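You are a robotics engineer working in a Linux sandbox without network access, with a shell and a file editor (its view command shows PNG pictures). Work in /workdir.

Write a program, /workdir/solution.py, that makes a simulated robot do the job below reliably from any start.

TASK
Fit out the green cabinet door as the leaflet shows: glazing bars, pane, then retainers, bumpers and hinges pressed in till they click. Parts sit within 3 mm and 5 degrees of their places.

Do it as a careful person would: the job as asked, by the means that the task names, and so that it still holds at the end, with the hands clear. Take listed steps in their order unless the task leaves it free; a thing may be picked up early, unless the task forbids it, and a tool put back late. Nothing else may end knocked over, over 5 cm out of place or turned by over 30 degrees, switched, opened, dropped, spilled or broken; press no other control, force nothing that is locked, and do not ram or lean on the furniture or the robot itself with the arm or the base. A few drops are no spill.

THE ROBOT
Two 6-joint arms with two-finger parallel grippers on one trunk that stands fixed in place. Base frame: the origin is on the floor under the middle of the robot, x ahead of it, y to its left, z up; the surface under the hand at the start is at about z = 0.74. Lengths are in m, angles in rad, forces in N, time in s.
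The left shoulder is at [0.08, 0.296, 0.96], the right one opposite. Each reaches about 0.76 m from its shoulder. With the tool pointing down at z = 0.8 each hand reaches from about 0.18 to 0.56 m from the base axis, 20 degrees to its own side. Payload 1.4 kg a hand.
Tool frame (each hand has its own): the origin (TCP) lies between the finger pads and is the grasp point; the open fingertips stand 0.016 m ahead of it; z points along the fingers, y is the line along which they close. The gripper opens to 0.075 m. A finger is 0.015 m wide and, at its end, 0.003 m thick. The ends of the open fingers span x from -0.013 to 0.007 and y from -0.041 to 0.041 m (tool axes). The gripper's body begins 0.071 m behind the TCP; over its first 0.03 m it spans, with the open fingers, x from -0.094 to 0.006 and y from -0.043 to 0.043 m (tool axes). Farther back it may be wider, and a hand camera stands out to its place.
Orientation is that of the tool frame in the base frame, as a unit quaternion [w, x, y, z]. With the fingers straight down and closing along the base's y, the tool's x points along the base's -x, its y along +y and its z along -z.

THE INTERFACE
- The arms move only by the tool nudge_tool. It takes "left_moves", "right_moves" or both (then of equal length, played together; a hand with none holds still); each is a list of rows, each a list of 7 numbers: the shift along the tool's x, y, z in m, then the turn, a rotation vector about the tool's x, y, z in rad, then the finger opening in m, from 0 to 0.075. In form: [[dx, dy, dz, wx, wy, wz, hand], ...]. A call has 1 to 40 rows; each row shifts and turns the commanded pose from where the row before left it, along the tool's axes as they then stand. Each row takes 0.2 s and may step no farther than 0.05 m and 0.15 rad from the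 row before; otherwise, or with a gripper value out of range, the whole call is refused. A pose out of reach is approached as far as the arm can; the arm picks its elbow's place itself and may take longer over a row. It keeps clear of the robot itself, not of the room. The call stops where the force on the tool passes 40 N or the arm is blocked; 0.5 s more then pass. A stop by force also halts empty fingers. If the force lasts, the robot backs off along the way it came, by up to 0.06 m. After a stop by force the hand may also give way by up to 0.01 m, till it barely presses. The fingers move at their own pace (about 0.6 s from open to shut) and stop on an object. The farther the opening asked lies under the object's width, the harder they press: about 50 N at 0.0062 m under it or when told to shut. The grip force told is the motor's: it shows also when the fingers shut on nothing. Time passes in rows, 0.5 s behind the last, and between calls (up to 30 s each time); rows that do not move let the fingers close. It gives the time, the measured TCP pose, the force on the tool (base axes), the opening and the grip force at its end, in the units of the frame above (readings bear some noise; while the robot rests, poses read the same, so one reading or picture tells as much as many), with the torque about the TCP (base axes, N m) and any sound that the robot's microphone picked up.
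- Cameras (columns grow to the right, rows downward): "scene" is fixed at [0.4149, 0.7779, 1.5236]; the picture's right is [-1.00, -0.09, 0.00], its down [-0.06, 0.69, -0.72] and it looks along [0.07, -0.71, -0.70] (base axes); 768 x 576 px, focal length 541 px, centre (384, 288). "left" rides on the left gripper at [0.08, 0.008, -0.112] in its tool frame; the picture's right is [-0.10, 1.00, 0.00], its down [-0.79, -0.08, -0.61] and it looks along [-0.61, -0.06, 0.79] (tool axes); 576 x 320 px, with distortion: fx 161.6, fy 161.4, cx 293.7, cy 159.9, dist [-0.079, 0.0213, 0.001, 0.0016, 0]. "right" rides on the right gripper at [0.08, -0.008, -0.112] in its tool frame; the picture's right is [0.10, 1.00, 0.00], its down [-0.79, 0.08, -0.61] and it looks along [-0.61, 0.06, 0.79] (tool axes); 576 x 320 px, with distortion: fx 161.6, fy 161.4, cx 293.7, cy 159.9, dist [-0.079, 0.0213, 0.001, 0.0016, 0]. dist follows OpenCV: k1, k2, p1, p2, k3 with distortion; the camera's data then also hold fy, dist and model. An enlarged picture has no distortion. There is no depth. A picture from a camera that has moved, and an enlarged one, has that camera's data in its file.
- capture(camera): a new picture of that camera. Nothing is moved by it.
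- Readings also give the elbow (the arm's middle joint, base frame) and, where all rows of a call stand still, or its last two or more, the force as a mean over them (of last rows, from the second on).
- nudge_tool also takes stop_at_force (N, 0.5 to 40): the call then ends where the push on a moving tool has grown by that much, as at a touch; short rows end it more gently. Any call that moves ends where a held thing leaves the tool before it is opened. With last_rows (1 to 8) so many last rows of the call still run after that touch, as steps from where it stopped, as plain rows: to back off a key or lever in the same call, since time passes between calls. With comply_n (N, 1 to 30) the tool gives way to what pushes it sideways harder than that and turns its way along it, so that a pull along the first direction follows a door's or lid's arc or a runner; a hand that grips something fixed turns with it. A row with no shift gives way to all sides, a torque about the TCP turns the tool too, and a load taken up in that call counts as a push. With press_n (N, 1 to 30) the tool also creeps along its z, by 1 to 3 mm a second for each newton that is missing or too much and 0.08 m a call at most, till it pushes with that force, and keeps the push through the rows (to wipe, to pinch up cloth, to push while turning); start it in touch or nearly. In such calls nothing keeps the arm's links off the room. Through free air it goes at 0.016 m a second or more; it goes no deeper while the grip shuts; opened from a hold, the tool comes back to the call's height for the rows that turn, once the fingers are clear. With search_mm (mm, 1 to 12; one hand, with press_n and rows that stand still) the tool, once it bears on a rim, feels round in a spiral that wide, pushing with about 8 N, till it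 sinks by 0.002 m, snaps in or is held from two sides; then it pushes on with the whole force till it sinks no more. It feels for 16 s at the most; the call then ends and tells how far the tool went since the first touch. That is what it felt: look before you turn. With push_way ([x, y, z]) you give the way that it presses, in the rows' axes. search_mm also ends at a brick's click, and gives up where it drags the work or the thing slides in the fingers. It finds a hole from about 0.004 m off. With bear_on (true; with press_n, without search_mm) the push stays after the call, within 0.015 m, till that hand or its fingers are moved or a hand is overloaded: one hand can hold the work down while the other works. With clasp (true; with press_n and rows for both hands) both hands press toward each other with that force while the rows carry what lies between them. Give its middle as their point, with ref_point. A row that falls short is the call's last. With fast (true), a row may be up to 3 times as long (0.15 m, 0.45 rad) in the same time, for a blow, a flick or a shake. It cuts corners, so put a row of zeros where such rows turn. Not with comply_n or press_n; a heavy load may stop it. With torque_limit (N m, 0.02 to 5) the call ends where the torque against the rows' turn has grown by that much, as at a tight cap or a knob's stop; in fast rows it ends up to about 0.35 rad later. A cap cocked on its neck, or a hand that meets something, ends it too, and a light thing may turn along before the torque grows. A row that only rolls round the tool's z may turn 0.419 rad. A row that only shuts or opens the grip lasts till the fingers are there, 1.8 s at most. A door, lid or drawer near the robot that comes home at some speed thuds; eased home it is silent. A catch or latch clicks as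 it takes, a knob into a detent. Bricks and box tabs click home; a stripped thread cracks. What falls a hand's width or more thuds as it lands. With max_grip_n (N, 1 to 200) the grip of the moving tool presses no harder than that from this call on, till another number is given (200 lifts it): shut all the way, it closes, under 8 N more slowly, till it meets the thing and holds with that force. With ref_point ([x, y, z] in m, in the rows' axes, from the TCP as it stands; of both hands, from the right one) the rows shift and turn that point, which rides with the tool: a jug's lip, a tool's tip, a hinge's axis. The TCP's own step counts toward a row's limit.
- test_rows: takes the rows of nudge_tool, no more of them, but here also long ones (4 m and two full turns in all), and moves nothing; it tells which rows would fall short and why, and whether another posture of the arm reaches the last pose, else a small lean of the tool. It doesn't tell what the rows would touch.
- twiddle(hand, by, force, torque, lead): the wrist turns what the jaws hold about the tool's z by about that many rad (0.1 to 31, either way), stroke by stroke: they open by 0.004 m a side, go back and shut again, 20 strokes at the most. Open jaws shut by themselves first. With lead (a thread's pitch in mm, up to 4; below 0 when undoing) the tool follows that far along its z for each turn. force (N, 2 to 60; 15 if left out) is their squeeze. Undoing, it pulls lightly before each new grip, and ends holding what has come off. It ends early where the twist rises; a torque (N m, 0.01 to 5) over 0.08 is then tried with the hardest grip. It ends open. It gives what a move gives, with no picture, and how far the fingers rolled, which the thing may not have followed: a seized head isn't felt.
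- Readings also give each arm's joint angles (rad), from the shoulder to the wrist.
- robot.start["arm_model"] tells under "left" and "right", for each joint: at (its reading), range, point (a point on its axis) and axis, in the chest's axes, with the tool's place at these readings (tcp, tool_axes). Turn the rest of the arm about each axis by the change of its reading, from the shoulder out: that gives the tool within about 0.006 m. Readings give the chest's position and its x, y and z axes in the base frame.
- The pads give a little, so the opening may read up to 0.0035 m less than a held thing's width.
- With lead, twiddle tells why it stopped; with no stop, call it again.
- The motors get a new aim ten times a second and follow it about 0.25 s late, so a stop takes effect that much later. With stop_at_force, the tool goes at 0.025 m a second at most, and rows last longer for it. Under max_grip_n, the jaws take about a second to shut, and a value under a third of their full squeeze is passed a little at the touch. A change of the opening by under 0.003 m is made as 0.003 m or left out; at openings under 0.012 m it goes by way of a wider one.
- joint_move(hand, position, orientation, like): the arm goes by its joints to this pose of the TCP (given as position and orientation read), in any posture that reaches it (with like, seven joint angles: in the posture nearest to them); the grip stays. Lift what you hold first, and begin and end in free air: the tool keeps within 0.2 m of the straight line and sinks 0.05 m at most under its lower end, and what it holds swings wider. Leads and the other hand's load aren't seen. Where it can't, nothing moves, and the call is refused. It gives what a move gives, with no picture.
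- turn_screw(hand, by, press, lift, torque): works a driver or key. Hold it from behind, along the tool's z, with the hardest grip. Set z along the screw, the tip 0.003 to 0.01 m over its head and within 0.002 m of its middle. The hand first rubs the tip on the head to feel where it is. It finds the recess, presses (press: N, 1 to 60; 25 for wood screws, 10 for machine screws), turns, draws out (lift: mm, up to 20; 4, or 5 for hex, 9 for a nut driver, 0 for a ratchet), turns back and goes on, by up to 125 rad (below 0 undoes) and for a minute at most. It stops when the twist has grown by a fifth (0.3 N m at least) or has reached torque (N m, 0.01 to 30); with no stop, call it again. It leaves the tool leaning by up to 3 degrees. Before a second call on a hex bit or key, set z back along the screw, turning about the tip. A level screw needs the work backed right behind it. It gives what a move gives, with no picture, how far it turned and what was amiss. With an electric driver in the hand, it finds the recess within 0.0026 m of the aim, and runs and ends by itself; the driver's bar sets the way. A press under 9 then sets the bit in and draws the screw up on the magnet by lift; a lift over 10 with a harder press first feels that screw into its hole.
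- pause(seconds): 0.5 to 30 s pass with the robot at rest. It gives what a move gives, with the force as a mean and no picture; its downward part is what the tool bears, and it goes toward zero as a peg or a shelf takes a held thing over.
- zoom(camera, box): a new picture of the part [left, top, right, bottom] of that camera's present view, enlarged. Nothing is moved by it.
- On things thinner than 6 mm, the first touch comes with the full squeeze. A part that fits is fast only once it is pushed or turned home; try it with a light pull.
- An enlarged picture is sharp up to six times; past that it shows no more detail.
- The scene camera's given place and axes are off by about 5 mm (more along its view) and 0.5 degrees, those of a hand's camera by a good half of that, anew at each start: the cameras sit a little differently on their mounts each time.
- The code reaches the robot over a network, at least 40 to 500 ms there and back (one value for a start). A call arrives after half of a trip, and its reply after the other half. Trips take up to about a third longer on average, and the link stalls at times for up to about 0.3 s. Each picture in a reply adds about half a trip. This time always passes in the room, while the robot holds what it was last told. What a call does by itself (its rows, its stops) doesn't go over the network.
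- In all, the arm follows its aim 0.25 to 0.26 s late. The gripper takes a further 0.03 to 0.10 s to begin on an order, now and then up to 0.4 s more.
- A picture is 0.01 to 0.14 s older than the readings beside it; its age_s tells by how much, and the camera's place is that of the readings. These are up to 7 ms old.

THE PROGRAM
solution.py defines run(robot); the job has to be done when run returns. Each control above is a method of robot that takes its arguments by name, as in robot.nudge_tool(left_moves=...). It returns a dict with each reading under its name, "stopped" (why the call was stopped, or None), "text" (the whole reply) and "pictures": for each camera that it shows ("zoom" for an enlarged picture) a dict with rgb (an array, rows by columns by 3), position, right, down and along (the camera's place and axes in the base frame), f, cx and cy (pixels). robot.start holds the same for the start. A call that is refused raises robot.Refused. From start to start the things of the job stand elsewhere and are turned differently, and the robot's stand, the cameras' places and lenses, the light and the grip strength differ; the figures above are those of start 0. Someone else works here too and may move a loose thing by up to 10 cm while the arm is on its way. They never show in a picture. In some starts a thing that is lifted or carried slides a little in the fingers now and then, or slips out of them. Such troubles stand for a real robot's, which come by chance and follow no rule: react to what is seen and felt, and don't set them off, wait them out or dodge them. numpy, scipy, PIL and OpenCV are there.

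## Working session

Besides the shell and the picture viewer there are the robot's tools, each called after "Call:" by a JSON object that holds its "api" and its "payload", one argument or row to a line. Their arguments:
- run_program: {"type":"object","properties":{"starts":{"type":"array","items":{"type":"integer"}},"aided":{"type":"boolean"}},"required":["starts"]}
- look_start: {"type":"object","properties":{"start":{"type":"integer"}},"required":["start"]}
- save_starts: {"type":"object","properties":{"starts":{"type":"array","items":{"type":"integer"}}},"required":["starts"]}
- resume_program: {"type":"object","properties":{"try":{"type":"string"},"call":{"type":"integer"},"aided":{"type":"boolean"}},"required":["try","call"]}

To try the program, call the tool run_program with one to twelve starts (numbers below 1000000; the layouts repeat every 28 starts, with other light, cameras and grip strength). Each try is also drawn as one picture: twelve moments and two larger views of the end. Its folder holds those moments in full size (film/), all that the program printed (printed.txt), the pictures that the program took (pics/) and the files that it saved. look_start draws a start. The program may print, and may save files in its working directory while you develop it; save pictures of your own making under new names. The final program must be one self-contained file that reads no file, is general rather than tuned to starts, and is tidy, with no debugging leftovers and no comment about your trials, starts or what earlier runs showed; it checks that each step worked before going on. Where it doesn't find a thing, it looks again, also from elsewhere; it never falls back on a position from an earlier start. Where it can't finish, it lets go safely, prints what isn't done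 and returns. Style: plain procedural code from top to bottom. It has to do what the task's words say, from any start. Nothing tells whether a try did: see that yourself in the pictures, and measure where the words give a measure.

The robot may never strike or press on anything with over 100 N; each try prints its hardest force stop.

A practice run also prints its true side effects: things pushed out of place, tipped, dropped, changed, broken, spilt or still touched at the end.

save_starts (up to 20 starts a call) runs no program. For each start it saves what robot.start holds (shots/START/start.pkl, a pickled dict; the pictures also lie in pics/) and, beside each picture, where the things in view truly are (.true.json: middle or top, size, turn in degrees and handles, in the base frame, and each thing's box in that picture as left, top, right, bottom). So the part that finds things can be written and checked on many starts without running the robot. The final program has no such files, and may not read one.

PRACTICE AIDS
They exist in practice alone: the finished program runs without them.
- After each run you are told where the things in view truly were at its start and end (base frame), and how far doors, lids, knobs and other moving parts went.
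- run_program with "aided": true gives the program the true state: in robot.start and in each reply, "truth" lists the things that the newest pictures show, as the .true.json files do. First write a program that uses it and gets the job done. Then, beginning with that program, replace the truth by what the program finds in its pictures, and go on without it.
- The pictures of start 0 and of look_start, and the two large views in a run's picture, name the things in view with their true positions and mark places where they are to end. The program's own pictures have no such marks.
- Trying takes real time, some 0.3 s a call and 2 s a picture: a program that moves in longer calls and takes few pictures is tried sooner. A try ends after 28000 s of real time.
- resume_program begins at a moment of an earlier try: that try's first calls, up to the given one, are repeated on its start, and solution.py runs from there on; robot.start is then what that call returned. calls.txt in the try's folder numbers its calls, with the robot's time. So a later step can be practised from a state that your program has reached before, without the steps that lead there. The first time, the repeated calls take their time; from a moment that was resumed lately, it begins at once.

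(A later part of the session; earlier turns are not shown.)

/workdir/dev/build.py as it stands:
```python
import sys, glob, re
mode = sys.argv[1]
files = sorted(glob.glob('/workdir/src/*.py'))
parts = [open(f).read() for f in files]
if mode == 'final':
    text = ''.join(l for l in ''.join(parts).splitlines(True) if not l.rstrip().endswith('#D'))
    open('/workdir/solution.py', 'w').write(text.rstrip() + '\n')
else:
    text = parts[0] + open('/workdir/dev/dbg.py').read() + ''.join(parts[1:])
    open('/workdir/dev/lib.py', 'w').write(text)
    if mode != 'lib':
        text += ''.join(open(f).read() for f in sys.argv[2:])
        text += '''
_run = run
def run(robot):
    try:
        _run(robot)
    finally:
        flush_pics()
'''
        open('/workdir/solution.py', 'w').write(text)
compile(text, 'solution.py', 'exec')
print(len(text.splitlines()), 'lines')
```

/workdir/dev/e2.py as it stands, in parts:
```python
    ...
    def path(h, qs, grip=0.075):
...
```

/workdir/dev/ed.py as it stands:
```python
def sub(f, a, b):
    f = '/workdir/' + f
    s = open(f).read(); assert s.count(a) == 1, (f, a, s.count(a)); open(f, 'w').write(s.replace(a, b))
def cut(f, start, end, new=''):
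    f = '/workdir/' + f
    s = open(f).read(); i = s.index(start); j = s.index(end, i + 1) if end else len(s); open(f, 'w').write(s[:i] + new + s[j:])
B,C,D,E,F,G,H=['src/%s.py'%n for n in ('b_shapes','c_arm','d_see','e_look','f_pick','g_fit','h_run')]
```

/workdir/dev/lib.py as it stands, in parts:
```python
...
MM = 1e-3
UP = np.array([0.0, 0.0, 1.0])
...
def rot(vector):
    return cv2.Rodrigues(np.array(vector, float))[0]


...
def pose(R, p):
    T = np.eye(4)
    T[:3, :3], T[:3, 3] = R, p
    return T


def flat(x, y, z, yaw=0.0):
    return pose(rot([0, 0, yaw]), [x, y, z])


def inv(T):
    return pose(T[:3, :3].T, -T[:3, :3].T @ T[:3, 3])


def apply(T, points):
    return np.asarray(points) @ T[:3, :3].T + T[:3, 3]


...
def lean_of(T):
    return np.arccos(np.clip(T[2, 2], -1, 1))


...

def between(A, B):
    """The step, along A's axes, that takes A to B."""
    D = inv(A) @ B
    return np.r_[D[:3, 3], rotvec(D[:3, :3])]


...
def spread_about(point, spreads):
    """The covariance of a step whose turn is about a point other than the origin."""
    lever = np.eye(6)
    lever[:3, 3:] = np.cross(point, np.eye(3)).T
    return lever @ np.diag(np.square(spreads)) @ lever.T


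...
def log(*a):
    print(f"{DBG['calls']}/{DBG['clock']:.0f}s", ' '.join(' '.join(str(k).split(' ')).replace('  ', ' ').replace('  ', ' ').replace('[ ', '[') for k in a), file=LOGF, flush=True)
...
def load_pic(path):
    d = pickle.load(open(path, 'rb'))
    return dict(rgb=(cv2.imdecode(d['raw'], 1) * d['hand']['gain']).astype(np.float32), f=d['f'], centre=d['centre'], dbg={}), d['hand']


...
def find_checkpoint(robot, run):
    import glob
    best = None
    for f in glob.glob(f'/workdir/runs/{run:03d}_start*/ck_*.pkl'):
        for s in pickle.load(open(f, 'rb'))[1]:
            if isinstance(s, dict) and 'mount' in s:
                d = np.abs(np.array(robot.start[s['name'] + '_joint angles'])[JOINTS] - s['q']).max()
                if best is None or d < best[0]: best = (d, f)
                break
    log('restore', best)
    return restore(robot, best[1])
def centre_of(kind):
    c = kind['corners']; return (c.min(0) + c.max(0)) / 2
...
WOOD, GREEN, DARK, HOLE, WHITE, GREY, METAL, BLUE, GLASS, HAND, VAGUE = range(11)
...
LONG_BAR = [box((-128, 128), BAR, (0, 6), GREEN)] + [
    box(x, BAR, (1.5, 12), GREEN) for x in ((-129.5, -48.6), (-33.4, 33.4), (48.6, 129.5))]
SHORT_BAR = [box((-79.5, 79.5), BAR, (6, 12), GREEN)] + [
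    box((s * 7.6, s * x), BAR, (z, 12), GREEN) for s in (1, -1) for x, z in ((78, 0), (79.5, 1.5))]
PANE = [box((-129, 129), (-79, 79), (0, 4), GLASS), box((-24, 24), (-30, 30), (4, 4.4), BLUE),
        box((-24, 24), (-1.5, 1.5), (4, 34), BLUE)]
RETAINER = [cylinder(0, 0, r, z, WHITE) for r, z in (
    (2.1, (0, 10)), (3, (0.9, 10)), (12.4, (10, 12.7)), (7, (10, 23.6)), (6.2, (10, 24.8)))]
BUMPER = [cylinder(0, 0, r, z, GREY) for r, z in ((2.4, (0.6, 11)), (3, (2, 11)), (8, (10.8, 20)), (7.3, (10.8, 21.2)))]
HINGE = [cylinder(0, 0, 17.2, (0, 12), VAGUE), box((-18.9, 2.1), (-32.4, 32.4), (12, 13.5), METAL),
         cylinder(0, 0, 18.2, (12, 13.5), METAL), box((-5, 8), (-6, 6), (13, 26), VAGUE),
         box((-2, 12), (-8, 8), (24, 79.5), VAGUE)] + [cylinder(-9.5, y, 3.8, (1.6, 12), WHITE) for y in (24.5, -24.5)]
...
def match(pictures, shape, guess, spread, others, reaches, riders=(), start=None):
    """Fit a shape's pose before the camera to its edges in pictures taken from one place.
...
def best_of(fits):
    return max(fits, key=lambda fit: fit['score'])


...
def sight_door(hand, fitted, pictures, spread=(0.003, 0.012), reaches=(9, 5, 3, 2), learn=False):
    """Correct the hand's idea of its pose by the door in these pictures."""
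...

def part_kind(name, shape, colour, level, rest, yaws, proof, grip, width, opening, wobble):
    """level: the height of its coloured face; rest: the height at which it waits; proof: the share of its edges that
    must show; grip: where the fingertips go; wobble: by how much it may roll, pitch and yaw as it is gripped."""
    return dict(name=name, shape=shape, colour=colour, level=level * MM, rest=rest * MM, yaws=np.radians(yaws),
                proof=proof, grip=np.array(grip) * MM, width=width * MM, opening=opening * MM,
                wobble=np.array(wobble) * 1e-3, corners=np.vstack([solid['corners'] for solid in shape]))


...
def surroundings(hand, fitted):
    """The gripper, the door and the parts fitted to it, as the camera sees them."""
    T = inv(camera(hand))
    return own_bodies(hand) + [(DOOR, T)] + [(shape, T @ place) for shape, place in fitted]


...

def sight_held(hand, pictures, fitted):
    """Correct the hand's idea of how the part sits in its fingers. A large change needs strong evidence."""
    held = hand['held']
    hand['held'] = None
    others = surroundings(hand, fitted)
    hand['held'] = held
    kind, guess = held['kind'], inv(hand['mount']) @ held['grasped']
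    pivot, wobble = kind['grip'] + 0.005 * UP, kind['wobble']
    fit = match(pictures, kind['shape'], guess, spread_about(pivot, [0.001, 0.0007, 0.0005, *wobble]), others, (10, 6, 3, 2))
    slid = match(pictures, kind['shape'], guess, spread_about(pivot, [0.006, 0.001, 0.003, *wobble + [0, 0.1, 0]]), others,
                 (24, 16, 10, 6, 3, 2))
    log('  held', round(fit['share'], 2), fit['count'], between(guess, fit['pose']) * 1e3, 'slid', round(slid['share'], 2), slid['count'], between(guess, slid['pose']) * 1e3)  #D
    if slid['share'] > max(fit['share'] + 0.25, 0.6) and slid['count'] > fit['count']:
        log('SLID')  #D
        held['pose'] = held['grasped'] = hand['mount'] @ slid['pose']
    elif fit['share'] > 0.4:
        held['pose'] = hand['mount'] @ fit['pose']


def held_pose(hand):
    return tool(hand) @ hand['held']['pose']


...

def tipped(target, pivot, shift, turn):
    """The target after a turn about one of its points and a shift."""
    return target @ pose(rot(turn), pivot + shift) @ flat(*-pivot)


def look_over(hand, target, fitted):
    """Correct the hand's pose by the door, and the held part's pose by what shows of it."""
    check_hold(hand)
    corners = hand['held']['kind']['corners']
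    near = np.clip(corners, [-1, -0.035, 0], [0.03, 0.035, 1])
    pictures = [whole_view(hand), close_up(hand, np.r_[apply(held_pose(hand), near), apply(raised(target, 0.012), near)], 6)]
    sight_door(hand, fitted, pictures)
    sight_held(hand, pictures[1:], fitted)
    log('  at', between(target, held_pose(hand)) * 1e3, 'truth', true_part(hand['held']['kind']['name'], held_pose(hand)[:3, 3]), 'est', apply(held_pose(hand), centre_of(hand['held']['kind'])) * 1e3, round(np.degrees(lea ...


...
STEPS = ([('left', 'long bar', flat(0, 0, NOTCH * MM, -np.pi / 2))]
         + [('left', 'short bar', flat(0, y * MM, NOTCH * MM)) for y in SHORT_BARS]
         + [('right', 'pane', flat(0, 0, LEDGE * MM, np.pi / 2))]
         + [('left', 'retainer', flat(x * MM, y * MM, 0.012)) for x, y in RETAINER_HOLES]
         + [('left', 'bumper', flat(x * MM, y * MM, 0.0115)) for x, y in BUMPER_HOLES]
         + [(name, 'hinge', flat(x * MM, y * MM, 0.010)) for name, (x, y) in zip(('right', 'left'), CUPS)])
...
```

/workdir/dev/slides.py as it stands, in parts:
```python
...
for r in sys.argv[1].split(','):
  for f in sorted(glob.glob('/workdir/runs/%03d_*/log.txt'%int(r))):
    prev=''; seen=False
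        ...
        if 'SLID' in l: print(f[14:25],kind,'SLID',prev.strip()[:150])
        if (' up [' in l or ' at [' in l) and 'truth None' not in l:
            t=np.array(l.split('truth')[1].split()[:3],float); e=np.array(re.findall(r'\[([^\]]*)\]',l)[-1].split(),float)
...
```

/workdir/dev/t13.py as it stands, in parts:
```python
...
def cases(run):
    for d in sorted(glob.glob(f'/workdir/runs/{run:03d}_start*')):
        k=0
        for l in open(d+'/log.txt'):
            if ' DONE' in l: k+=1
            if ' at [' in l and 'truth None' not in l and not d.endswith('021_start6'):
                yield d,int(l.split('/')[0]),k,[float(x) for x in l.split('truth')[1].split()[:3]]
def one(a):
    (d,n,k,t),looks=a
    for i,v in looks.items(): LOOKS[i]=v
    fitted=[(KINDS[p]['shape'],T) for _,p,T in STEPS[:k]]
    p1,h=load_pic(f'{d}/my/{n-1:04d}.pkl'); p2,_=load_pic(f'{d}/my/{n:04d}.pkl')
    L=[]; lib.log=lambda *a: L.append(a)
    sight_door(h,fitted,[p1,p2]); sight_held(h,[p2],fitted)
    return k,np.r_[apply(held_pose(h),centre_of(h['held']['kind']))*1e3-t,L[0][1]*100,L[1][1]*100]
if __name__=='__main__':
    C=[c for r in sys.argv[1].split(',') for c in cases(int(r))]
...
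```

```bash
cd /workdir && cat > /tmp/p.py <<'EOF'
import sys; sys.path.insert(0,'/workdir/dev')
from ed import *
cut(G,"def tipped","def look_over")
sub('src/a_math.py',"def between(A, B):",'''def tipped(T, pivot, shift, turn):
    """T after a turn about one of its points and a shift."""
    return T @ pose(rot(turn), pivot + shift) @ flat(*-pivot)


def between(A, B):''')
cut(F,"def part_kind","CARRY =",'''def part_kind(name, shape, colour, level, rest, yaws, proof, grip, leeway, width, opening, wobble, slides):
    """level: the height of its coloured face; rest: the height at which it waits; proof: the share of its edges that
    must show; grip: where the fingertips go, give or take the leeway; wobble: by how much it may roll, pitch and yaw
    as it is gripped; slides: how it may sink and pitch in the fingers later on."""
    return dict(name=name, shape=shape, colour=colour, level=level * MM, rest=rest * MM, yaws=np.radians(yaws),
                proof=proof, grip=np.array(grip) * MM, leeway=np.array(leeway) * MM, width=width * MM,
                opening=opening * MM, wobble=np.array(wobble) * 1e-3, slides=np.array(slides) * [MM, 1],
                corners=np.vstack([solid['corners'] for solid in shape]))


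BAR_SLIDES = [(drop, pitch) for drop in (0, 5) for pitch in (0, 0.12, 0.25, 0.4, 0.6)]
KINDS = {kind['name']: kind for kind in (
    part_kind('long bar', LONG_BAR, GREEN, 12, 0, range(0, 180, 3), 0.56, (-70, 0, 2), (5, 2.5, 2.5), 14, 23, (8, 6, 8), BAR_SLIDES),
    part_kind('short bar', SHORT_BAR, GREEN, 12, 0, range(0, 180, 4), 0.45, (-30, 0, 2), (5, 2.5, 2.5), 14, 23, (8, 6, 8), BAR_SLIDES),
    part_kind('pane', PANE, BLUE, 4, 0, range(0, 180, 10), 0.8, (0, 0, 9), (4, 2.5, 3.5), 3, 24, (8, 6, 8),
              [(drop, 0) for drop in range(0, 24, 4)]),
    part_kind('retainer', RETAINER, WHITE, 20, 6, [0], 0.3, (-2.3, 0, 14), (3.3, 2.5, 2.5), 14, 21, (80, 30, 0.1), [(0, 0), (4, 0)]),
    part_kind('bumper', BUMPER, GREY, 24, 6, [0], 0.3, (-2.3, 0, 13.5), (3.3, 2.5, 2.5), 16, 24, (60, 30, 0.1), [(0, 0), (4, 0)]),
    part_kind('hinge', HINGE, METAL, 13.5, 0, range(0, 360, 12), 0.3, (4, 0, 45), (4, 2.5, 6), 18, 30, (10, 10, 10),
              [(drop, 0) for drop in range(0, 42, 6)]))}
''')
cut(F,"def sight_held","def held_pose",'''def sight_held(hand, pictures, fitted):
    """Correct the hand's idea of how the part sits in its fingers. A large change needs strong evidence."""
    held = hand['held']
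    others = surroundings(dict(hand, held=None), fitted)
    kind, guess = held['kind'], inv(hand['mount']) @ held['grasped']
    pivot, wobble = kind['grip'] + 0.005 * UP, kind['wobble']
    fit = slid = match(pictures, kind['shape'], guess, spread_about(pivot, [0.001, 0.0007, 0.0005, *wobble]), others, (10, 6, 3, 2))
    if fit['share'] < 0.85:
        loose = spread_about(pivot, [0.003, 0.001, 0.003, *wobble + [0, 0.05, 0]])
        slid = best_of(match(pictures, kind['shape'], tipped(guess, pivot, -drop * UP, [0, pitch, 0]), loose, others, (20, 12, 8, 5, 3, 2))
                       for drop, pitch in kind['slides'])
    log('  held', round(fit['share'], 2), fit['count'], between(guess, fit['pose']) * 1e3, 'slid', round(slid['share'], 2), slid['count'], between(guess, slid['pose']) * 1e3)  #D
    if slid['share'] > max(fit['share'] + 0.1, 0.4) and slid['count'] > 1.2 * fit['count'] + 15:
        log('SLID')  #D
        held['pose'] = held['grasped'] = hand['mount'] @ slid['pose']
    elif fit['share'] > 0.4:
        held['pose'] = hand['mount'] @ fit['pose']


''')
EOF
python3 /tmp/p.py; python3 dev/build.py lib; cat > dev/t16.py <<'EOF'
# replay every in-hand sighting offline and list the SLID verdicts and the large errors
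import sys,glob,re,collections; sys.path.insert(0,'/workdir/dev')
from lib import *
import lib
from multiprocessing import Pool
def cases(run):
    for d in sorted(glob.glob(f'/workdir/runs/{run:03d}_start*')):
        k=0;m=0
        for l in open(d+'/log.txt'):
            if ' DONE' in l: k+=1
            if (' at [' in l or ' up [' in l) and 'truth None' not in l and not d.endswith('021_start6'):
                t=l.split('truth')[1].split()
                yield d,int(l.split('/')[0]),k,[float(x) for x in t[:3]],float(t[4][1:]),l.split()[1]
def one(a):
    d,n,k,t,tilt,tag=a
    fitted=[(KINDS[p]['shape'],T) for _,p,T in STEPS[:k]]
    p2,h=load_pic(f'{d}/my/{n:04d}.pkl'); h['held']['kind']=KINDS[h['held']['kind']['name']]
    if tag=='at':
        p1,_=load_pic(f'{d}/my/{n-1:04d}.pkl'); sight_door(h,fitted,[p1,p2])
    L=[]; lib.log=lambda *a: L.append(a); t0=time.time()
    sight_held(h,[p2],fitted)
    e=apply(held_pose(h),centre_of(h['held']['kind']))*1e3-t; dt=np.degrees(lean_of(held_pose(h)))-tilt
    bad=np.linalg.norm(e)>(12 if tag=='up' else 3.5) or abs(dt)>3
    return (bad or len(L)>1) and '%s %d %s %s err %s dtilt %.0f | %.2f %d -> %.2f %d %s %s %.1fs'%(d[15:],n,tag,h['held']['kind']['name'],e.round(),dt,L[0][1],L[0][2],L[0][5],L[0][6],L[0][7].round(),'SLID' if len(L)>1 else '',time.time()-t0)
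if __name__=='__main__':
    C=[c for r in sys.argv[1].split(',') for c in cases(int(r))]
    with Pool(2) as p: R=p.map(one,C)
    print(len(C)); print(*[re.sub(' +',' ',r).replace('. ',' ') for r in R if r],sep='\n')
EOF
OMP_NUM_THREADS=1 python3 dev/t16.py 21,26
```

```text
1377 lines
355
21_start1 389 at retainer err [ 1 -4 2.] dtilt 1 | 0.72 89 -> 0.72 92 [-1 -0 0 13 -8 0.] 0.2s
21_start1 547 at bumper err [ 1 -3 -2.] dtilt -0 | 0.88 73 -> 0.88 73 [ -0 -0 0 6 -18 -0.] 0.0s
21_start2 65 up long bar err [-14 1 -45.] dtilt 35 | 0.65 121 -> 0.87 185 [-17 -1 -44 -3 632 -7.] SLID 0.6s
21_start2 480 at bumper err [ 3 -2 -3.] dtilt 0 | 0.89 74 -> 0.89 74 [ -1 -0 0 -37 -8 -0.] 0.0s
21_start3 574 at hinge err [0 0 1.] dtilt -2 | 0.54 76 -> 0.89 110 [ 2 0 -4 -1 -18 3.] SLID 0.5s
21_start4 609 at bumper err [ 4 -3 -3.] dtilt 2 | 0.79 62 -> 0.99 79 [ -1 0 1 9 -41 -0.] 0.2s
21_start5 319 at retainer err [ 4 -2 1.] dtilt -0 | 0.35 44 -> 0.36 48 [ -2 -0 -1 -10 36 -0.] 0.2s
21_start5 394 at retainer err [ 1 -1 3.] dtilt 2 | 0.14 15 -> 0.45 45 [ 0 -0 2 9 -28 -0.] SLID 0.2s
21_start5 430 at bumper err [ 3 -2 -1.] dtilt -0 | 0.81 71 -> 0.94 77 [ -3 -0 1 13 -46 0.] 0.2s
21_start5 499 at bumper err [ 4 -2 -2.] dtilt 1 | 0.84 62 -> 0.99 76 [ -2 -1 2 -13 -36 -0.] 0.2s
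26_start10 66 up long bar err [-14 -0 -43.] dtilt 35 | 0.72 144 -> 0.87 200 [-16 -1 -43 -2 612 -7.] SLID 0.7s
26_start10 123 at short bar err [ -4 -1 -22.] dtilt 24 | 0.64 72 -> 0.78 118 [ -9 -1 -21 -3 600 -9.] SLID 0.6s
26_start10 413 at retainer err [ 3 -2 0.] dtilt 0 | 0.48 48 -> 0.49 50 [-0 -0 2 -0 8 0.] 0.2s
26_start11 565 up hinge err [1 0 4.] dtilt -0 | 0.06 7 -> 0.40 43 [ 2 1 -22 3 -17 -2.] SLID 0.7s
26_start11 570 at hinge err [-0 -1 1.] dtilt -0 | 0.00 0 -> 0.88 84 [ 0 0 -23 3 18 -1.] SLID 0.6s
26_start11 626 at hinge err [ 1 -1 1.] dtilt 0 | 0.00 0 -> 0.99 94 [ -1 0 -23 1 36 0.] SLID 0.5s
26_start11 681 at hinge err [ 1 -1 1.] dtilt 0 | 0.00 0 -> 1.00 98 [ -2 0 -22 1 47 -0.] SLID 0.5s
26_start11 736 at hinge err [-0 -1 1.] dtilt 1 | 0.00 0 -> 1.00 94 [ -2 -0 -22 0 51 1.] SLID 0.5s
26_start11 791 at hinge err [ 1 -1 1.] dtilt 1 | 0.00 0 -> 1.00 93 [ -2 -0 -22 -1 53 1.] SLID 0.5s
26_start11 873 at hinge err [ 1 -1 1.] dtilt -1 | 0.24 26 -> 0.52 54 [ 2 -0 3 -0 -33 -1.] SLID 0.7s
26_start12 120 up short bar err [-2 1 1.] dtilt -0 | 0.23 37 -> 0.83 111 [ -2 -0 -11 -3 211 6.] SLID 0.7s
26_start12 125 at short bar err [ -3 -0 -10.] dtilt 25 | 0.20 23 -> 0.74 102 [-10 -1 -19 -2 638 -6.] SLID 0.6s
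26_start12 189 at short bar err [-0 -0 7.] dtilt 5 | 0.72 105 -> 0.86 127 [-1 0 -5 -1 53 7.] 0.5s
26_start12 255 at short bar err [-2 -1 5.] dtilt 4 | 0.74 95 -> 0.79 125 [ -9 -1 -21 1 601 -3.] 0.6s
26_start12 318 at short bar err [ 0 -1 2.] dtilt 1 | 0.26 31 -> 0.82 112 [-1 -0 -3 -2 2 3.] SLID 0.7s
26_start12 728 up hinge err [-2 2 5.] dtilt 1 | 0.17 20 -> 0.45 49 [ -2 -0 -18 -8 31 9.] SLID 0.7s
26_start12 733 at hinge err [-0 0 1.] dtilt -0 | 0.10 12 -> 0.95 104 [ 0 -1 -20 -10 11 9.] SLID 0.6s
26_start12 788 at hinge err [-1 -2 2.] dtilt 1 | 0.10 12 -> 1.00 102 [ 1 0 -20 -0 -2 2.] SLID 0.5s
26_start12 843 at hinge err [-1 -1 2.] dtilt 1 | 0.10 12 -> 1.00 102 [ 0 -0 -20 -2 0 2.] SLID 0.5s
26_start12 898 at hinge err [-1 -1 2.] dtilt 1 | 0.09 12 -> 1.00 95 [ 0 0 -19 -2 0 1.] SLID 0.5s
26_start12 953 at hinge err [-1 -1 2.] dtilt 1 | 0.09 11 -> 1.00 104 [ -0 0 -19 -2 4 2.] SLID 0.4s
26_start6 652 at hinge err [ 1 -1 1.] dtilt -1 | 0.09 11 -> 0.89 112 [ 4 0 -9 2 -41 -1.] SLID 0.5s
26_start7 67 up long bar err [-0 1 1.] dtilt -1 | 0.62 126 -> 0.74 225 [ 2 -0 -0 1 -8 -2.] SLID 0.7s
26_start7 127 at short bar err [-0 -1 3.] dtilt 2 | 0.51 52 -> 0.77 111 [ 1 -0 3 2 -43 -3.] SLID 0.6s
26_start7 617 at hinge err [-0 -2 2.] dtilt 0 | 0.06 9 -> 0.57 80 [ 1 -0 3 0 4 0.] SLID 0.4s
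26_start8 342 at pane err [ 2 2 -3.] dtilt 0 | 0.37 110 -> 0.55 170 [ 4 -2 -7 -8 -12 -3.] SLID 0.5s
26_start8 359 at pane err [ 0 -1 5.] dtilt -0 | 0.40 116 -> 0.45 130 [ 0 0 -5 -3 -7 1.] 0.5s
26_start8 375 at pane err [-1 -4 2.] dtilt -1 | 0.42 123 -> 0.48 140 [ 0 0 -5 -2 -4 0.] 0.5s
26_start8 391 at pane err [-1 -3 3.] dtilt -1 | 0.42 119 -> 0.43 124 [ 1 0 -5 -1 -4 2.] 0.5s
26_start8 407 at pane err [-1 -3 4.] dtilt -1 | 0.39 113 -> 0.44 131 [ 0 0 -5 -2 -4 1.] 0.5s
```

```bash
cd /workdir; ls; wc -l src/*; ls dev | head -100; ls runs | tail -20
```

```text
dev
pics
runs
shots
solution.py
src
start0
   95 src/a_math.py
   78 src/b_shapes.py
  276 src/c_arm.py
  219 src/d_see.py
  169 src/e_look.py
  182 src/f_pick.py
  180 src/g_fit.py
  113 src/h_run.py
 1312 total
build.py
cal.pkl
cal2.pkl
dbg.py
e1.py
e10.py
e11.py
e12.py
e13.py
e14.py
e15.py
e16.py
e2.py
e3.py
e4.py
e5.py
e6.py
e7.py
e8.py
e9.py
ed.py
kin.py
lib.py
mont.py
raw.py
slides.py
sol_021.py
sol_026.py
sum.sh
t1.py
t10.py
t11.py
t12.py
t13.py
t14.py
t15.py
t16.py
t2.py
t3.py
t4.py
t5.py
t6.py
t7.py
t8.py
t9.py
vis.py
020_start3
020_start5
021_start1
021_start2
021_start3
021_start4
021_start5
021_start6
022_start1
023_start1
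024_start1
025_start1
026_start10
026_start11
026_start12
026_start13
026_start6
026_start7
026_start8
026_start9
```

```bash
cd /workdir; cat src/a_math.py src/b_shapes.py
```

```text
import cv2
import numpy as np
from scipy.spatial import ConvexHull
from scipy.spatial.transform import Rotation

MM = 1e-3
UP = np.array([0.0, 0.0, 1.0])


# ---------------------------------------------------------------- poses

def unit(vector):
    return vector / (np.linalg.norm(vector) + 1e-12)


def rot(vector):
    return cv2.Rodrigues(np.array(vector, float))[0]


def rotvec(R):
    return Rotation.from_matrix(R).as_rotvec()


def pose(R, p):
    T = np.eye(4)
    T[:3, :3], T[:3, 3] = R, p
    return T


def flat(x, y, z, yaw=0.0):
    return pose(rot([0, 0, yaw]), [x, y, z])


def inv(T):
    return pose(T[:3, :3].T, -T[:3, :3].T @ T[:3, 3])


def apply(T, points):
    return np.asarray(points) @ T[:3, :3].T + T[:3, 3]


def raised(T, height):
    return flat(0, 0, height) @ T


def yaw_of(T):
    return np.arctan2(T[1, 0], T[0, 0])


def lean_of(T):
    return np.arccos(np.clip(T[2, 2], -1, 1))


def moved(T, step):
    """T after a shift and a turn along its own axes."""
    return T @ pose(rot(step[3:]), step[:3])


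def tipped(T, pivot, shift, turn):
    """T after a turn about one of its points and a shift."""
    return T @ pose(rot(turn), pivot + shift) @ flat(*-pivot)


def between(A, B):
    """The step, along A's axes, that takes A to B."""
    D = inv(A) @ B
    return np.r_[D[:3, 3], rotvec(D[:3, :3])]


def shifted(T, step):
    """T after a shift and a turn along the base's axes."""
    return pose(rot(step[3:]) @ T[:3, :3], T[:3, 3] + step[:3])


def gap(A, B):
    """The step, along the base's axes, that takes A to B."""
    return np.r_[B[:3, 3] - A[:3, 3], rotvec(B[:3, :3] @ A[:3, :3].T)]


def spread_about(point, spreads):
    """The covariance of a step whose turn is about a point other than the origin."""
    lever = np.eye(6)
    lever[:3, 3:] = np.cross(point, np.eye(3)).T
    return lever @ np.diag(np.square(spreads)) @ lever.T


def from_axes(axes, position):
    U, _, V = np.linalg.svd(np.array(axes, float).T)
    return pose(U @ V, position)


class Trouble(Exception):
    """A step did not work."""


# ---------------------------------------------------------------- shapes, in mm

WOOD, GREEN, DARK, HOLE, WHITE, GREY, METAL, BLUE, GLASS, HAND, VAGUE = range(11)
# How each surface looks beside the table top: the coolness of its hue, its log brightness and their spreads.
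LOOKS = np.array([[0, -0.1, 0.15, 0.35], [1.25, -0.6, 0.3, 0.45], [0.9, -1.4, 0.6, 0.45], [0.1, -0.6, 0.3, 0.6],
                  [0.75, 0.15, 0.2, 0.45], [1.0, -0.5, 0.2, 0.4], [0.85, 0.2, 0.2, 0.4], [2.4, -0.5, 0.5, 0.5],
                  [0.6, -0.1, 0.25, 0.4]])
SIDE_LOOK = {GREEN: DARK}


def box(x, y, z, look):
    low, high = np.sort(np.array([x, y, z], float) * MM).T
    corners = np.array([[a, b, c] for a in (low[0], high[0]) for b in (low[1], high[1]) for c in (low[2], high[2])])
    lines = [(corners[i], corners[i | k]) for i in range(8) for k in (1, 2, 4) if not i & k]
    planes = np.c_[np.r_[np.eye(3), -np.eye(3)], np.r_[-high, low]]
    return dict(planes=planes, lines=lines, corners=corners, look=look)


def cylinder(x, y, radius, z, look):
    solid = box((x - radius, x + radius), (y - radius, y + radius), z, look)
    return dict(solid, planes=solid['planes'][[2, 5]], lines=[], round=np.array([x, y, radius, *z]) * MM)


def hull(points, look):
    points = np.array(points, float) * MM
    return dict(planes=np.unique(ConvexHull(points).equations.round(7), axis=0), lines=[], corners=points, look=look)


def gripper_shape(opening):
    shape = [box((-100, 10), (-52, 52), (-200, -62), HAND)]
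    for s in (1, -1):
        cuts = [[(x, s * (opening / MM / 2 + y), z) for x in xs for y in ys] for z, xs, ys in
                ((17, (-4, 7.8), (-0.6, 3.5)), (-8, (-20, 8), (-0.6, 8.5)), (-66, (-92, 9), (-0.6, 35)))]
        shape += [hull(cuts[0] + cuts[1], HAND), hull(cuts[1] + cuts[2], HAND)]
    return shape


# The door's frame is the frame of all places: its origin lies on the table under the door's middle,
# x points to the hinge side and y along the door.
TOP, LEDGE, NOTCH = 22, 17, 5
SHORT_BARS = [-41, 41]
RETAINER_HOLES = [(0, -137), (87, 0), (0, 137), (-87, 0)]
BUMPER_HOLES = [(-105, -155), (-105, 155)]
CUPS = [(107.4, -110), (107.4, 110)]


def door_shape():
    shape = []
    for s in (1, -1):
        shape += [box((s * 80, s * 130), (-180, 180), (0.8, TOP), GREEN), box((-130, 130), (s * 130, s * 180), (0.8, TOP), GREEN),
                  box((s * 72, s * 80), (-130, 130), (0.8, NOTCH), GREEN), box((-80, 80), (s * 122, s * 130), (0.8, NOTCH), GREEN)]
        shape += [box((s * 72, s * 80), y, (0.8, LEDGE), GREEN) for y in ((-130, -48.6), (-33.4, 33.4), (48.6, 130))]
        shape += [box(x, (s * 122, s * 130), (0.8, LEDGE), GREEN) for x in ((-80, -7.6), (7.6, 80))]
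        shape += [box((s * 90, s * 145), (t * 140, t * 195), (0, 14), VAGUE) for t in (1, -1)]
    face = (TOP, TOP + 0.01)
    shape += [cylinder(x, y, 3.25, face, HOLE) for x, y in RETAINER_HOLES + BUMPER_HOLES]
    for x, y in CUPS:
        shape += [cylinder(x, y, 17.55, face, HOLE)] + [cylinder(x - 9.5, y + d, 4.05, face, HOLE) for d in (24.5, -24.5)]
    return shape


DOOR = door_shape()
BAR = (-6.85, 6.85)  # what shows of a bar's width between its bevels
LONG_BAR = [box((-128, 128), BAR, (0, 6), GREEN)] + [
    box(x, BAR, (1.5, 12), GREEN) for x in ((-129.5, -48.6), (-33.4, 33.4), (48.6, 129.5))]
SHORT_BAR = [box((-79.5, 79.5), BAR, (6, 12), GREEN)] + [
    box((s * 7.6, s * x), BAR, (z, 12), GREEN) for s in (1, -1) for x, z in ((78, 0), (79.5, 1.5))]
PANE = [box((-129, 129), (-79, 79), (0, 4), GLASS), box((-24, 24), (-30, 30), (4, 4.4), BLUE),
        box((-24, 24), (-1.5, 1.5), (4, 34), BLUE)]
RETAINER = [cylinder(0, 0, r, z, WHITE) for r, z in (
    (2.1, (0, 10)), (3, (0.9, 10)), (12.4, (10, 12.7)), (7, (10, 23.6)), (6.2, (10, 24.8)))]
BUMPER = [cylinder(0, 0, r, z, GREY) for r, z in ((2.4, (0.6, 11)), (3, (2, 11)), (8, (10.8, 20)), (7.3, (10.8, 21.2)))]
HINGE = [cylinder(0, 0, 17.2, (0, 12), VAGUE), box((-18.9, 2.1), (-32.4, 32.4), (12, 13.5), METAL),
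         cylinder(0, 0, 18.2, (12, 13.5), METAL), box((-5, 8), (-6, 6), (13, 26), VAGUE),
         box((-2, 12), (-8, 8), (24, 79.5), VAGUE)] + [cylinder(-9.5, y, 3.8, (1.6, 12), WHITE) for y in (24.5, -24.5)]
BLOCK_TOP = [cylinder(0, 0, 22, (0, 9.9), WOOD)]
```

```bash
cd /workdir; cat src/c_arm.py
```

```text
# ---------------------------------------------------------------- the arms

JOINTS = [0, 1, 3, 4, 5, 6]
DEAD_BAND = np.array([4.5, 14.5, 9.5, 10.5, 9.5, 8.5]) * 1e-3 # rad that an aim leads its joint before friction gives
BACKLASH = np.array([3.3, 0, 0, 0, 1.3, 1.3]) * 1e-3      # rad, each way
STIFFNESS = np.array([80.0, 80, 80, 10, 10, 10])          # N m a rad
OPEN = 0.075
TABLE = 0.74
BENT = 0.66                                               # rad of elbow to plan for: a straight arm trips the force stop
FINGERTIP = np.array([6, 0, 15.5]) * MM                 # the fingers' lowest corner when the tool leans
# What the readings get wrong: the base's pose, joint offsets, joint scales, sag and the tool's place.
ERROR_SPREAD = np.r_[0.05, 0.05, 0.008, 0.003, 0.003, 0.15, np.full(6, 0.05), np.full(6, 0.008),
                     0.01, 0.015, 0.01, 0.005, np.full(3, 0.002)]


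def make_hand(robot, name):
    model = robot.start['arm_model'][name]
    chest = np.array(robot.start['chest position'])
    axes = np.array(model['axis'])[JOINTS]
    home = from_axes(model['tool_axes'], model['tcp'] + chest)
    at = np.array(model['at'])[JOINTS]
    lens = robot.start['pictures'][name]
    hand = dict(robot=robot, name=name, side=1 if name == 'left' else -1, at=at, home=home, lens=lens,
                limits=np.array(model['range'])[JOINTS], points=np.array(model['point'])[JOINTS] + chest,
                axes=axes / np.linalg.norm(axes, axis=1)[:, None],
                mount=inv(home) @ from_axes([lens['right'], lens['down'], lens['along']], lens['position']),
                aim=at, aim_pose=home, q=at, slack=np.zeros(6), grip=OPEN, clicks=0, gain=np.ones(3),
                base=flat(0, 0, -TABLE), errors=np.zeros(len(ERROR_SPREAD)), sightings=[], fix=np.zeros(6),
                held=None, adrift=False)
    take_reading(hand, robot.start)
    return hand


def chain(hand, q):
    """The tool's pose in the base frame, and a point on each joint's axis with that axis."""
    T, points, axes = np.eye(4), [], []
    for point, axis, angle in zip(hand['points'], hand['axes'], q - hand['at']):
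        points.append(apply(T, point))
        axes.append(T[:3, :3] @ axis)
        R = rot(axis * angle)
        T = T @ pose(R, point - R @ point)
    return T @ hand['home'], np.array(points), np.array(axes)


def jacobian(hand, q, point=(0, 0, 0), frame=np.eye(4)):
    T, points, axes = chain(hand, q)
    return np.vstack([frame[:3, :3] @ np.cross(axes, apply(T, point) - points).T, frame[:3, :3] @ axes.T])


def true_angles(hand, q, errors):
    T, points, axes = chain(hand, q)
    lever = np.cross(apply(T, [-0.044, 0, -0.12]) - points, -UP)
    load = (lever * axes).sum(1)[1:5] / [0.3, 0.3, 0.12, 0.12]
    return q + errors[6:12] + errors[12:18] * (q - hand['at']) + np.r_[0, errors[18:22] * load, 0]


def modelled(hand, q, errors):
    """Where the tool is in the door's frame when its links stand at the read angles q."""
    base = moved(hand['base'], errors[:6])
    return base @ chain(hand, true_angles(hand, q, errors))[0] @ flat(*errors[22:])


def tool_at(hand, q):
    return shifted(modelled(hand, q, hand['errors']), hand['fix'])


def links(hand):
    return hand['q'] + hand['slack']


def tool(hand):
    return tool_at(hand, links(hand))


def camera(hand):
    return tool(hand) @ hand['mount']


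def true_jacobian(hand, q, point=(0, 0, 0)):
    return jacobian(hand, true_angles(hand, q, hand['errors']), point, moved(hand['base'], hand['errors'][:6]))


def calibrate(hand):
    """Fit the arm's errors to all poses in which its camera has seen the door."""
    weight = 1 / np.array([0.001, 0.001, 0.001, 0.004, 0.004, 0.004])

    def misses(errors):
        seen = [gap(modelled(hand, q, errors), T) * weight for q, T in hand['sightings']]
        return np.concatenate(seen + [errors / ERROR_SPREAD])

    for _ in range(2):
        errors = hand['errors']
        miss = misses(errors)
        J = np.array([misses(errors + step) - miss for step in np.eye(len(errors)) * 1e-5]).T / 1e-5
        hand['errors'] = errors - np.linalg.lstsq(J, miss, rcond=None)[0]


def solve(hand, goal, q=None, elbow=0.47):
    """The read angles that put the tool at the goal, or None if the arm cannot get there."""
    q = (hand['q'] if q is None else q).copy()
    low, high = hand['limits'][:, 0] + 0.04, hand['limits'][:, 1] - 0.01
    low[2] = elbow
    for _ in range(40):
        miss = gap(tool_at(hand, q), goal)
        if np.abs(miss).max() < 2e-5:
            return q
        J = true_jacobian(hand, q)
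        step = np.linalg.solve(J.T @ J + 1e-5 * np.eye(6), J.T @ miss)
        q = np.clip(q + step * min(1, 0.4 / np.abs(step).max()), low, high)
    return None


def leaning(point, yaw, tilt):
    """The tool with its fingertips at a point, facing along yaw and leaning back from upright by tilt."""
    R = rot([0, 0, yaw]) @ rot([0, -tilt, 0]) @ np.diag([-1.0, 1, -1])
    return pose(R, point - R @ FINGERTIP)


def from_base(hand, x, y, z, yaw, tilt):
    """A tool pose given in the robot's base frame, with y and yaw (degrees) to the hand's own side."""
    base = moved(hand['base'], hand['errors'][:6])
    return base @ leaning(np.array([x, hand['side'] * y, z]), hand['side'] * np.radians(yaw), np.radians(tilt))


def outward(hand, point):
    """The yaw of the line from the arm's foot to a point."""
    foot = apply(moved(hand['base'], hand['errors'][:6]), hand['points'][0])
    return np.arctan2(point[1] - foot[1], point[0] - foot[0])


def listen(hand, reply):
    hand['clicks'] += 'snap' in reply['text'] or 'click' in reply['text']


def take_reading(hand, reply):
    """Merge the read angles and the finer read position into one set of joint angles."""
    name = hand['name']
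    q = np.array(reply[name + '_joint angles'])[JOINTS]
    read = pose(Rotation.from_quat(np.roll(reply[name + '_orientation'], -1)).as_matrix(), reply[name + '_position'])
    weight = np.array([6, 6, 6, 0.8, 0.8, 0.8])
    J = jacobian(hand, q) * weight[:, None]
    q = q + np.linalg.solve(J.T @ J + np.eye(6), J.T @ (gap(chain(hand, q)[0], read) * weight))
    hand['slack'] = np.clip(hand['slack'] - (q - hand['q']), -BACKLASH, BACKLASH)
    listen(hand, reply)
    hand.update(q=q, width=reply[name + '_grip_width'], force=np.array(reply[name + '_wrist_force']))
    note_reply(hand, reply)  #D


def play(hand, aims, **options):
    """Send the motors through these joint aims. False if the robot stopped or fell short on the way."""
    rows = []
    for aim in aims:
        start = hand['aim_pose']
        way = gap(start, chain(hand, aim)[0])
        count = int(max(np.linalg.norm(way[:3]) / 0.045, np.linalg.norm(way[3:]) / 0.14)) + 1
        for k in range(1, count + 1):
            following = shifted(start, way * k / count)
            rows.append([*between(hand['aim_pose'], following).tolist(), float(hand['grip'])])
            hand['aim_pose'] = following
        hand['aim'] = aim
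    for first in range(0, len(rows), 40):
        reply = hand['robot'].nudge_tool(**{hand['name'] + '_moves': rows[first:first + 40]}, **options)
        take_reading(hand, reply)
        if reply['stopped'] or 'out of reach' in reply['text']:
            hand.update(aim=hand['q'], aim_pose=chain(hand, hand['q'])[0], adrift=True)
            return False
    return True


def reach(hand, goal, q=None):
    q = solve(hand, goal, q)
    if q is None:
        raise Trouble('a pose is out of reach')
    return q


def follow(hand, path, load=0.0):
    """Run through joint angles, leading each joint by its friction and by the load it is to bear."""
    aims, lead, previous = [], hand['aim'] - hand['q'], links(hand)
    for q in path:
        moving = np.abs(q - previous) > 0.0003
        lead = np.where(moving, np.sign(q - previous) * (DEAD_BAND + BACKLASH), np.clip(lead, -0.6 * DEAD_BAND, 0.6 * DEAD_BAND))
        aims.append(q + lead - np.where(moving, 0, hand['slack']) + load)
        previous = q
    if not play(hand, aims):
        raise Trouble('the %s arm was stopped' % hand['name'])


def load_for(hand, point, force, torque=(0, 0, 0)):
    """How far the aims must lead the soft joints for a point of the tool to push with this force."""
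    return true_jacobian(hand, hand['q'], point).T @ np.r_[force, torque] / STIFFNESS


def eased(count):
    return (1 - np.cos(np.pi * np.arange(1, count + 1) / count)) / 2


def reset_aim(hand, q):
    """Stops and changes of grip can shift the motors' aim, so give it anew, at angles where the arm stands freely."""
    T = chain(hand, q)[0]
    reply = hand['robot'].joint_move(hand=hand['name'], position=T[:3, 3].tolist(), like=np.insert(q, 2, 0).tolist(),
                                     orientation=np.roll(Rotation.from_matrix(T[:3, :3]).as_quat(), 1).tolist())
    take_reading(hand, reply)
    aim = hand['q'] if reply['stopped'] else q
    hand.update(aim=aim, aim_pose=chain(hand, aim)[0], adrift=bool(reply['stopped']))


def travel(hand, goal):
    """Go to a far pose by the joints."""
    if hand['adrift']:
        reset_aim(hand, hand['q'])
    hand['fix'] = np.zeros(6)
    start, end = links(hand), reach(hand, goal)
    count = int(max(np.abs(end - start).max() / 0.075, np.linalg.norm(gap(tool(hand), goal)[:3]) / 0.025)) + 2
    follow(hand, [start + (end - start) * k for k in eased(count)])
    log('  travel lead', (hand['aim'] - hand['q']) * 1e3) if (np.abs(hand['aim'] - hand['q']) > 2.5 * DEAD_BAND).any() else None  #D


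def glide(hand, goal, step=0.012):
    """Go to a near pose in a straight line."""
    start, path = tool(hand), [links(hand)]
    way = gap(start, goal)
    for k in eased(int(max(np.linalg.norm(way[:3]) / step, np.linalg.norm(way[3:]) / 0.06)) + 2):
        path.append(reach(hand, shifted(start, way * k), path[-1]))
    follow(hand, path[1:])
    return path[-1]


def hover(hand, goal):
    """Glide through free air, and take what the joints then lack as an error in the motors' aim."""
    lack = glide(hand, goal) - links(hand)
    drift = np.sign(lack) * np.clip(np.abs(lack) - 0.004, 0, 0.03)
    log('  hover', lack * 1e3) if np.abs(lack).max() > 0.01 else None  #D
    if drift.any():
        hand.update(aim=hand['aim'] - drift, aim_pose=chain(hand, hand['aim'] - drift)[0], adrift=True)


def rise(hand, height):
    """Go up, and toward the robot as far as the arm's reach demands."""
    start = tool(hand)
    back = flat(0, 0, 0, outward(hand, start[:3, 3]))[:3, 0]
    for distance in (0, 0.01, 0.025, 0.05, 0.08):
        goal = flat(*(height * UP - distance * back)) @ start
        if solve(hand, goal, elbow=BENT) is not None:
            return glide(hand, goal, height / 4)
    raise Trouble('the %s hand cannot rise' % hand['name'])


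def fine_angles(hand, goal, point):
    """Angles that put a point of the tool where the goal has it, leaving the two coarsest joints as they stand."""
    q, coarse, fine = reach(hand, goal), [0, 2], [1, 3, 4, 5]
    J = true_jacobian(hand, q, point) * np.array([1, 1, 1, 0.03, 0.03, 0.1])[:, None]
    change = np.zeros(6)
    change[coarse] = (links(hand) - q)[coarse]
    change[fine] = np.linalg.lstsq(J[:, fine], -J @ change, rcond=None)[0]
    return q + change


def come_down(hand, goal, point, above, below):
    """Line the tool up over the goal and lower it steadily. Friction allows no small steps, so all have a run-up."""
    if np.linalg.norm(gap(tool(hand), raised(goal, above))[:2]) > 0.003:
        glide(hand, raised(goal, above))
    for _ in range(3):
        q = fine_angles(hand, goal, point)
        off = np.abs(q - links(hand)) > np.array([np.inf] * 4 + [0.002, 0.003])
        if off.any():
            back = np.where(off, q - DEAD_BAND - 0.02, hand['q'])
            play(hand, [back, back, np.where(off, q + DEAD_BAND + BACKLASH, hand['q'])])
    high, low = (np.r_[fine_angles(hand, raised(goal, height), point)[:4], links(hand)[4:]] for height in (above + 0.004, -below))
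    count = int((above + below) / 0.002) + 3
    follow(hand, [high] + [high + (low - high) * k / count for k in range(count + 1)])


def set_grip(hand, opening):
    hand.update(grip=opening, adrift=True)
    play(hand, [hand['q']])
```

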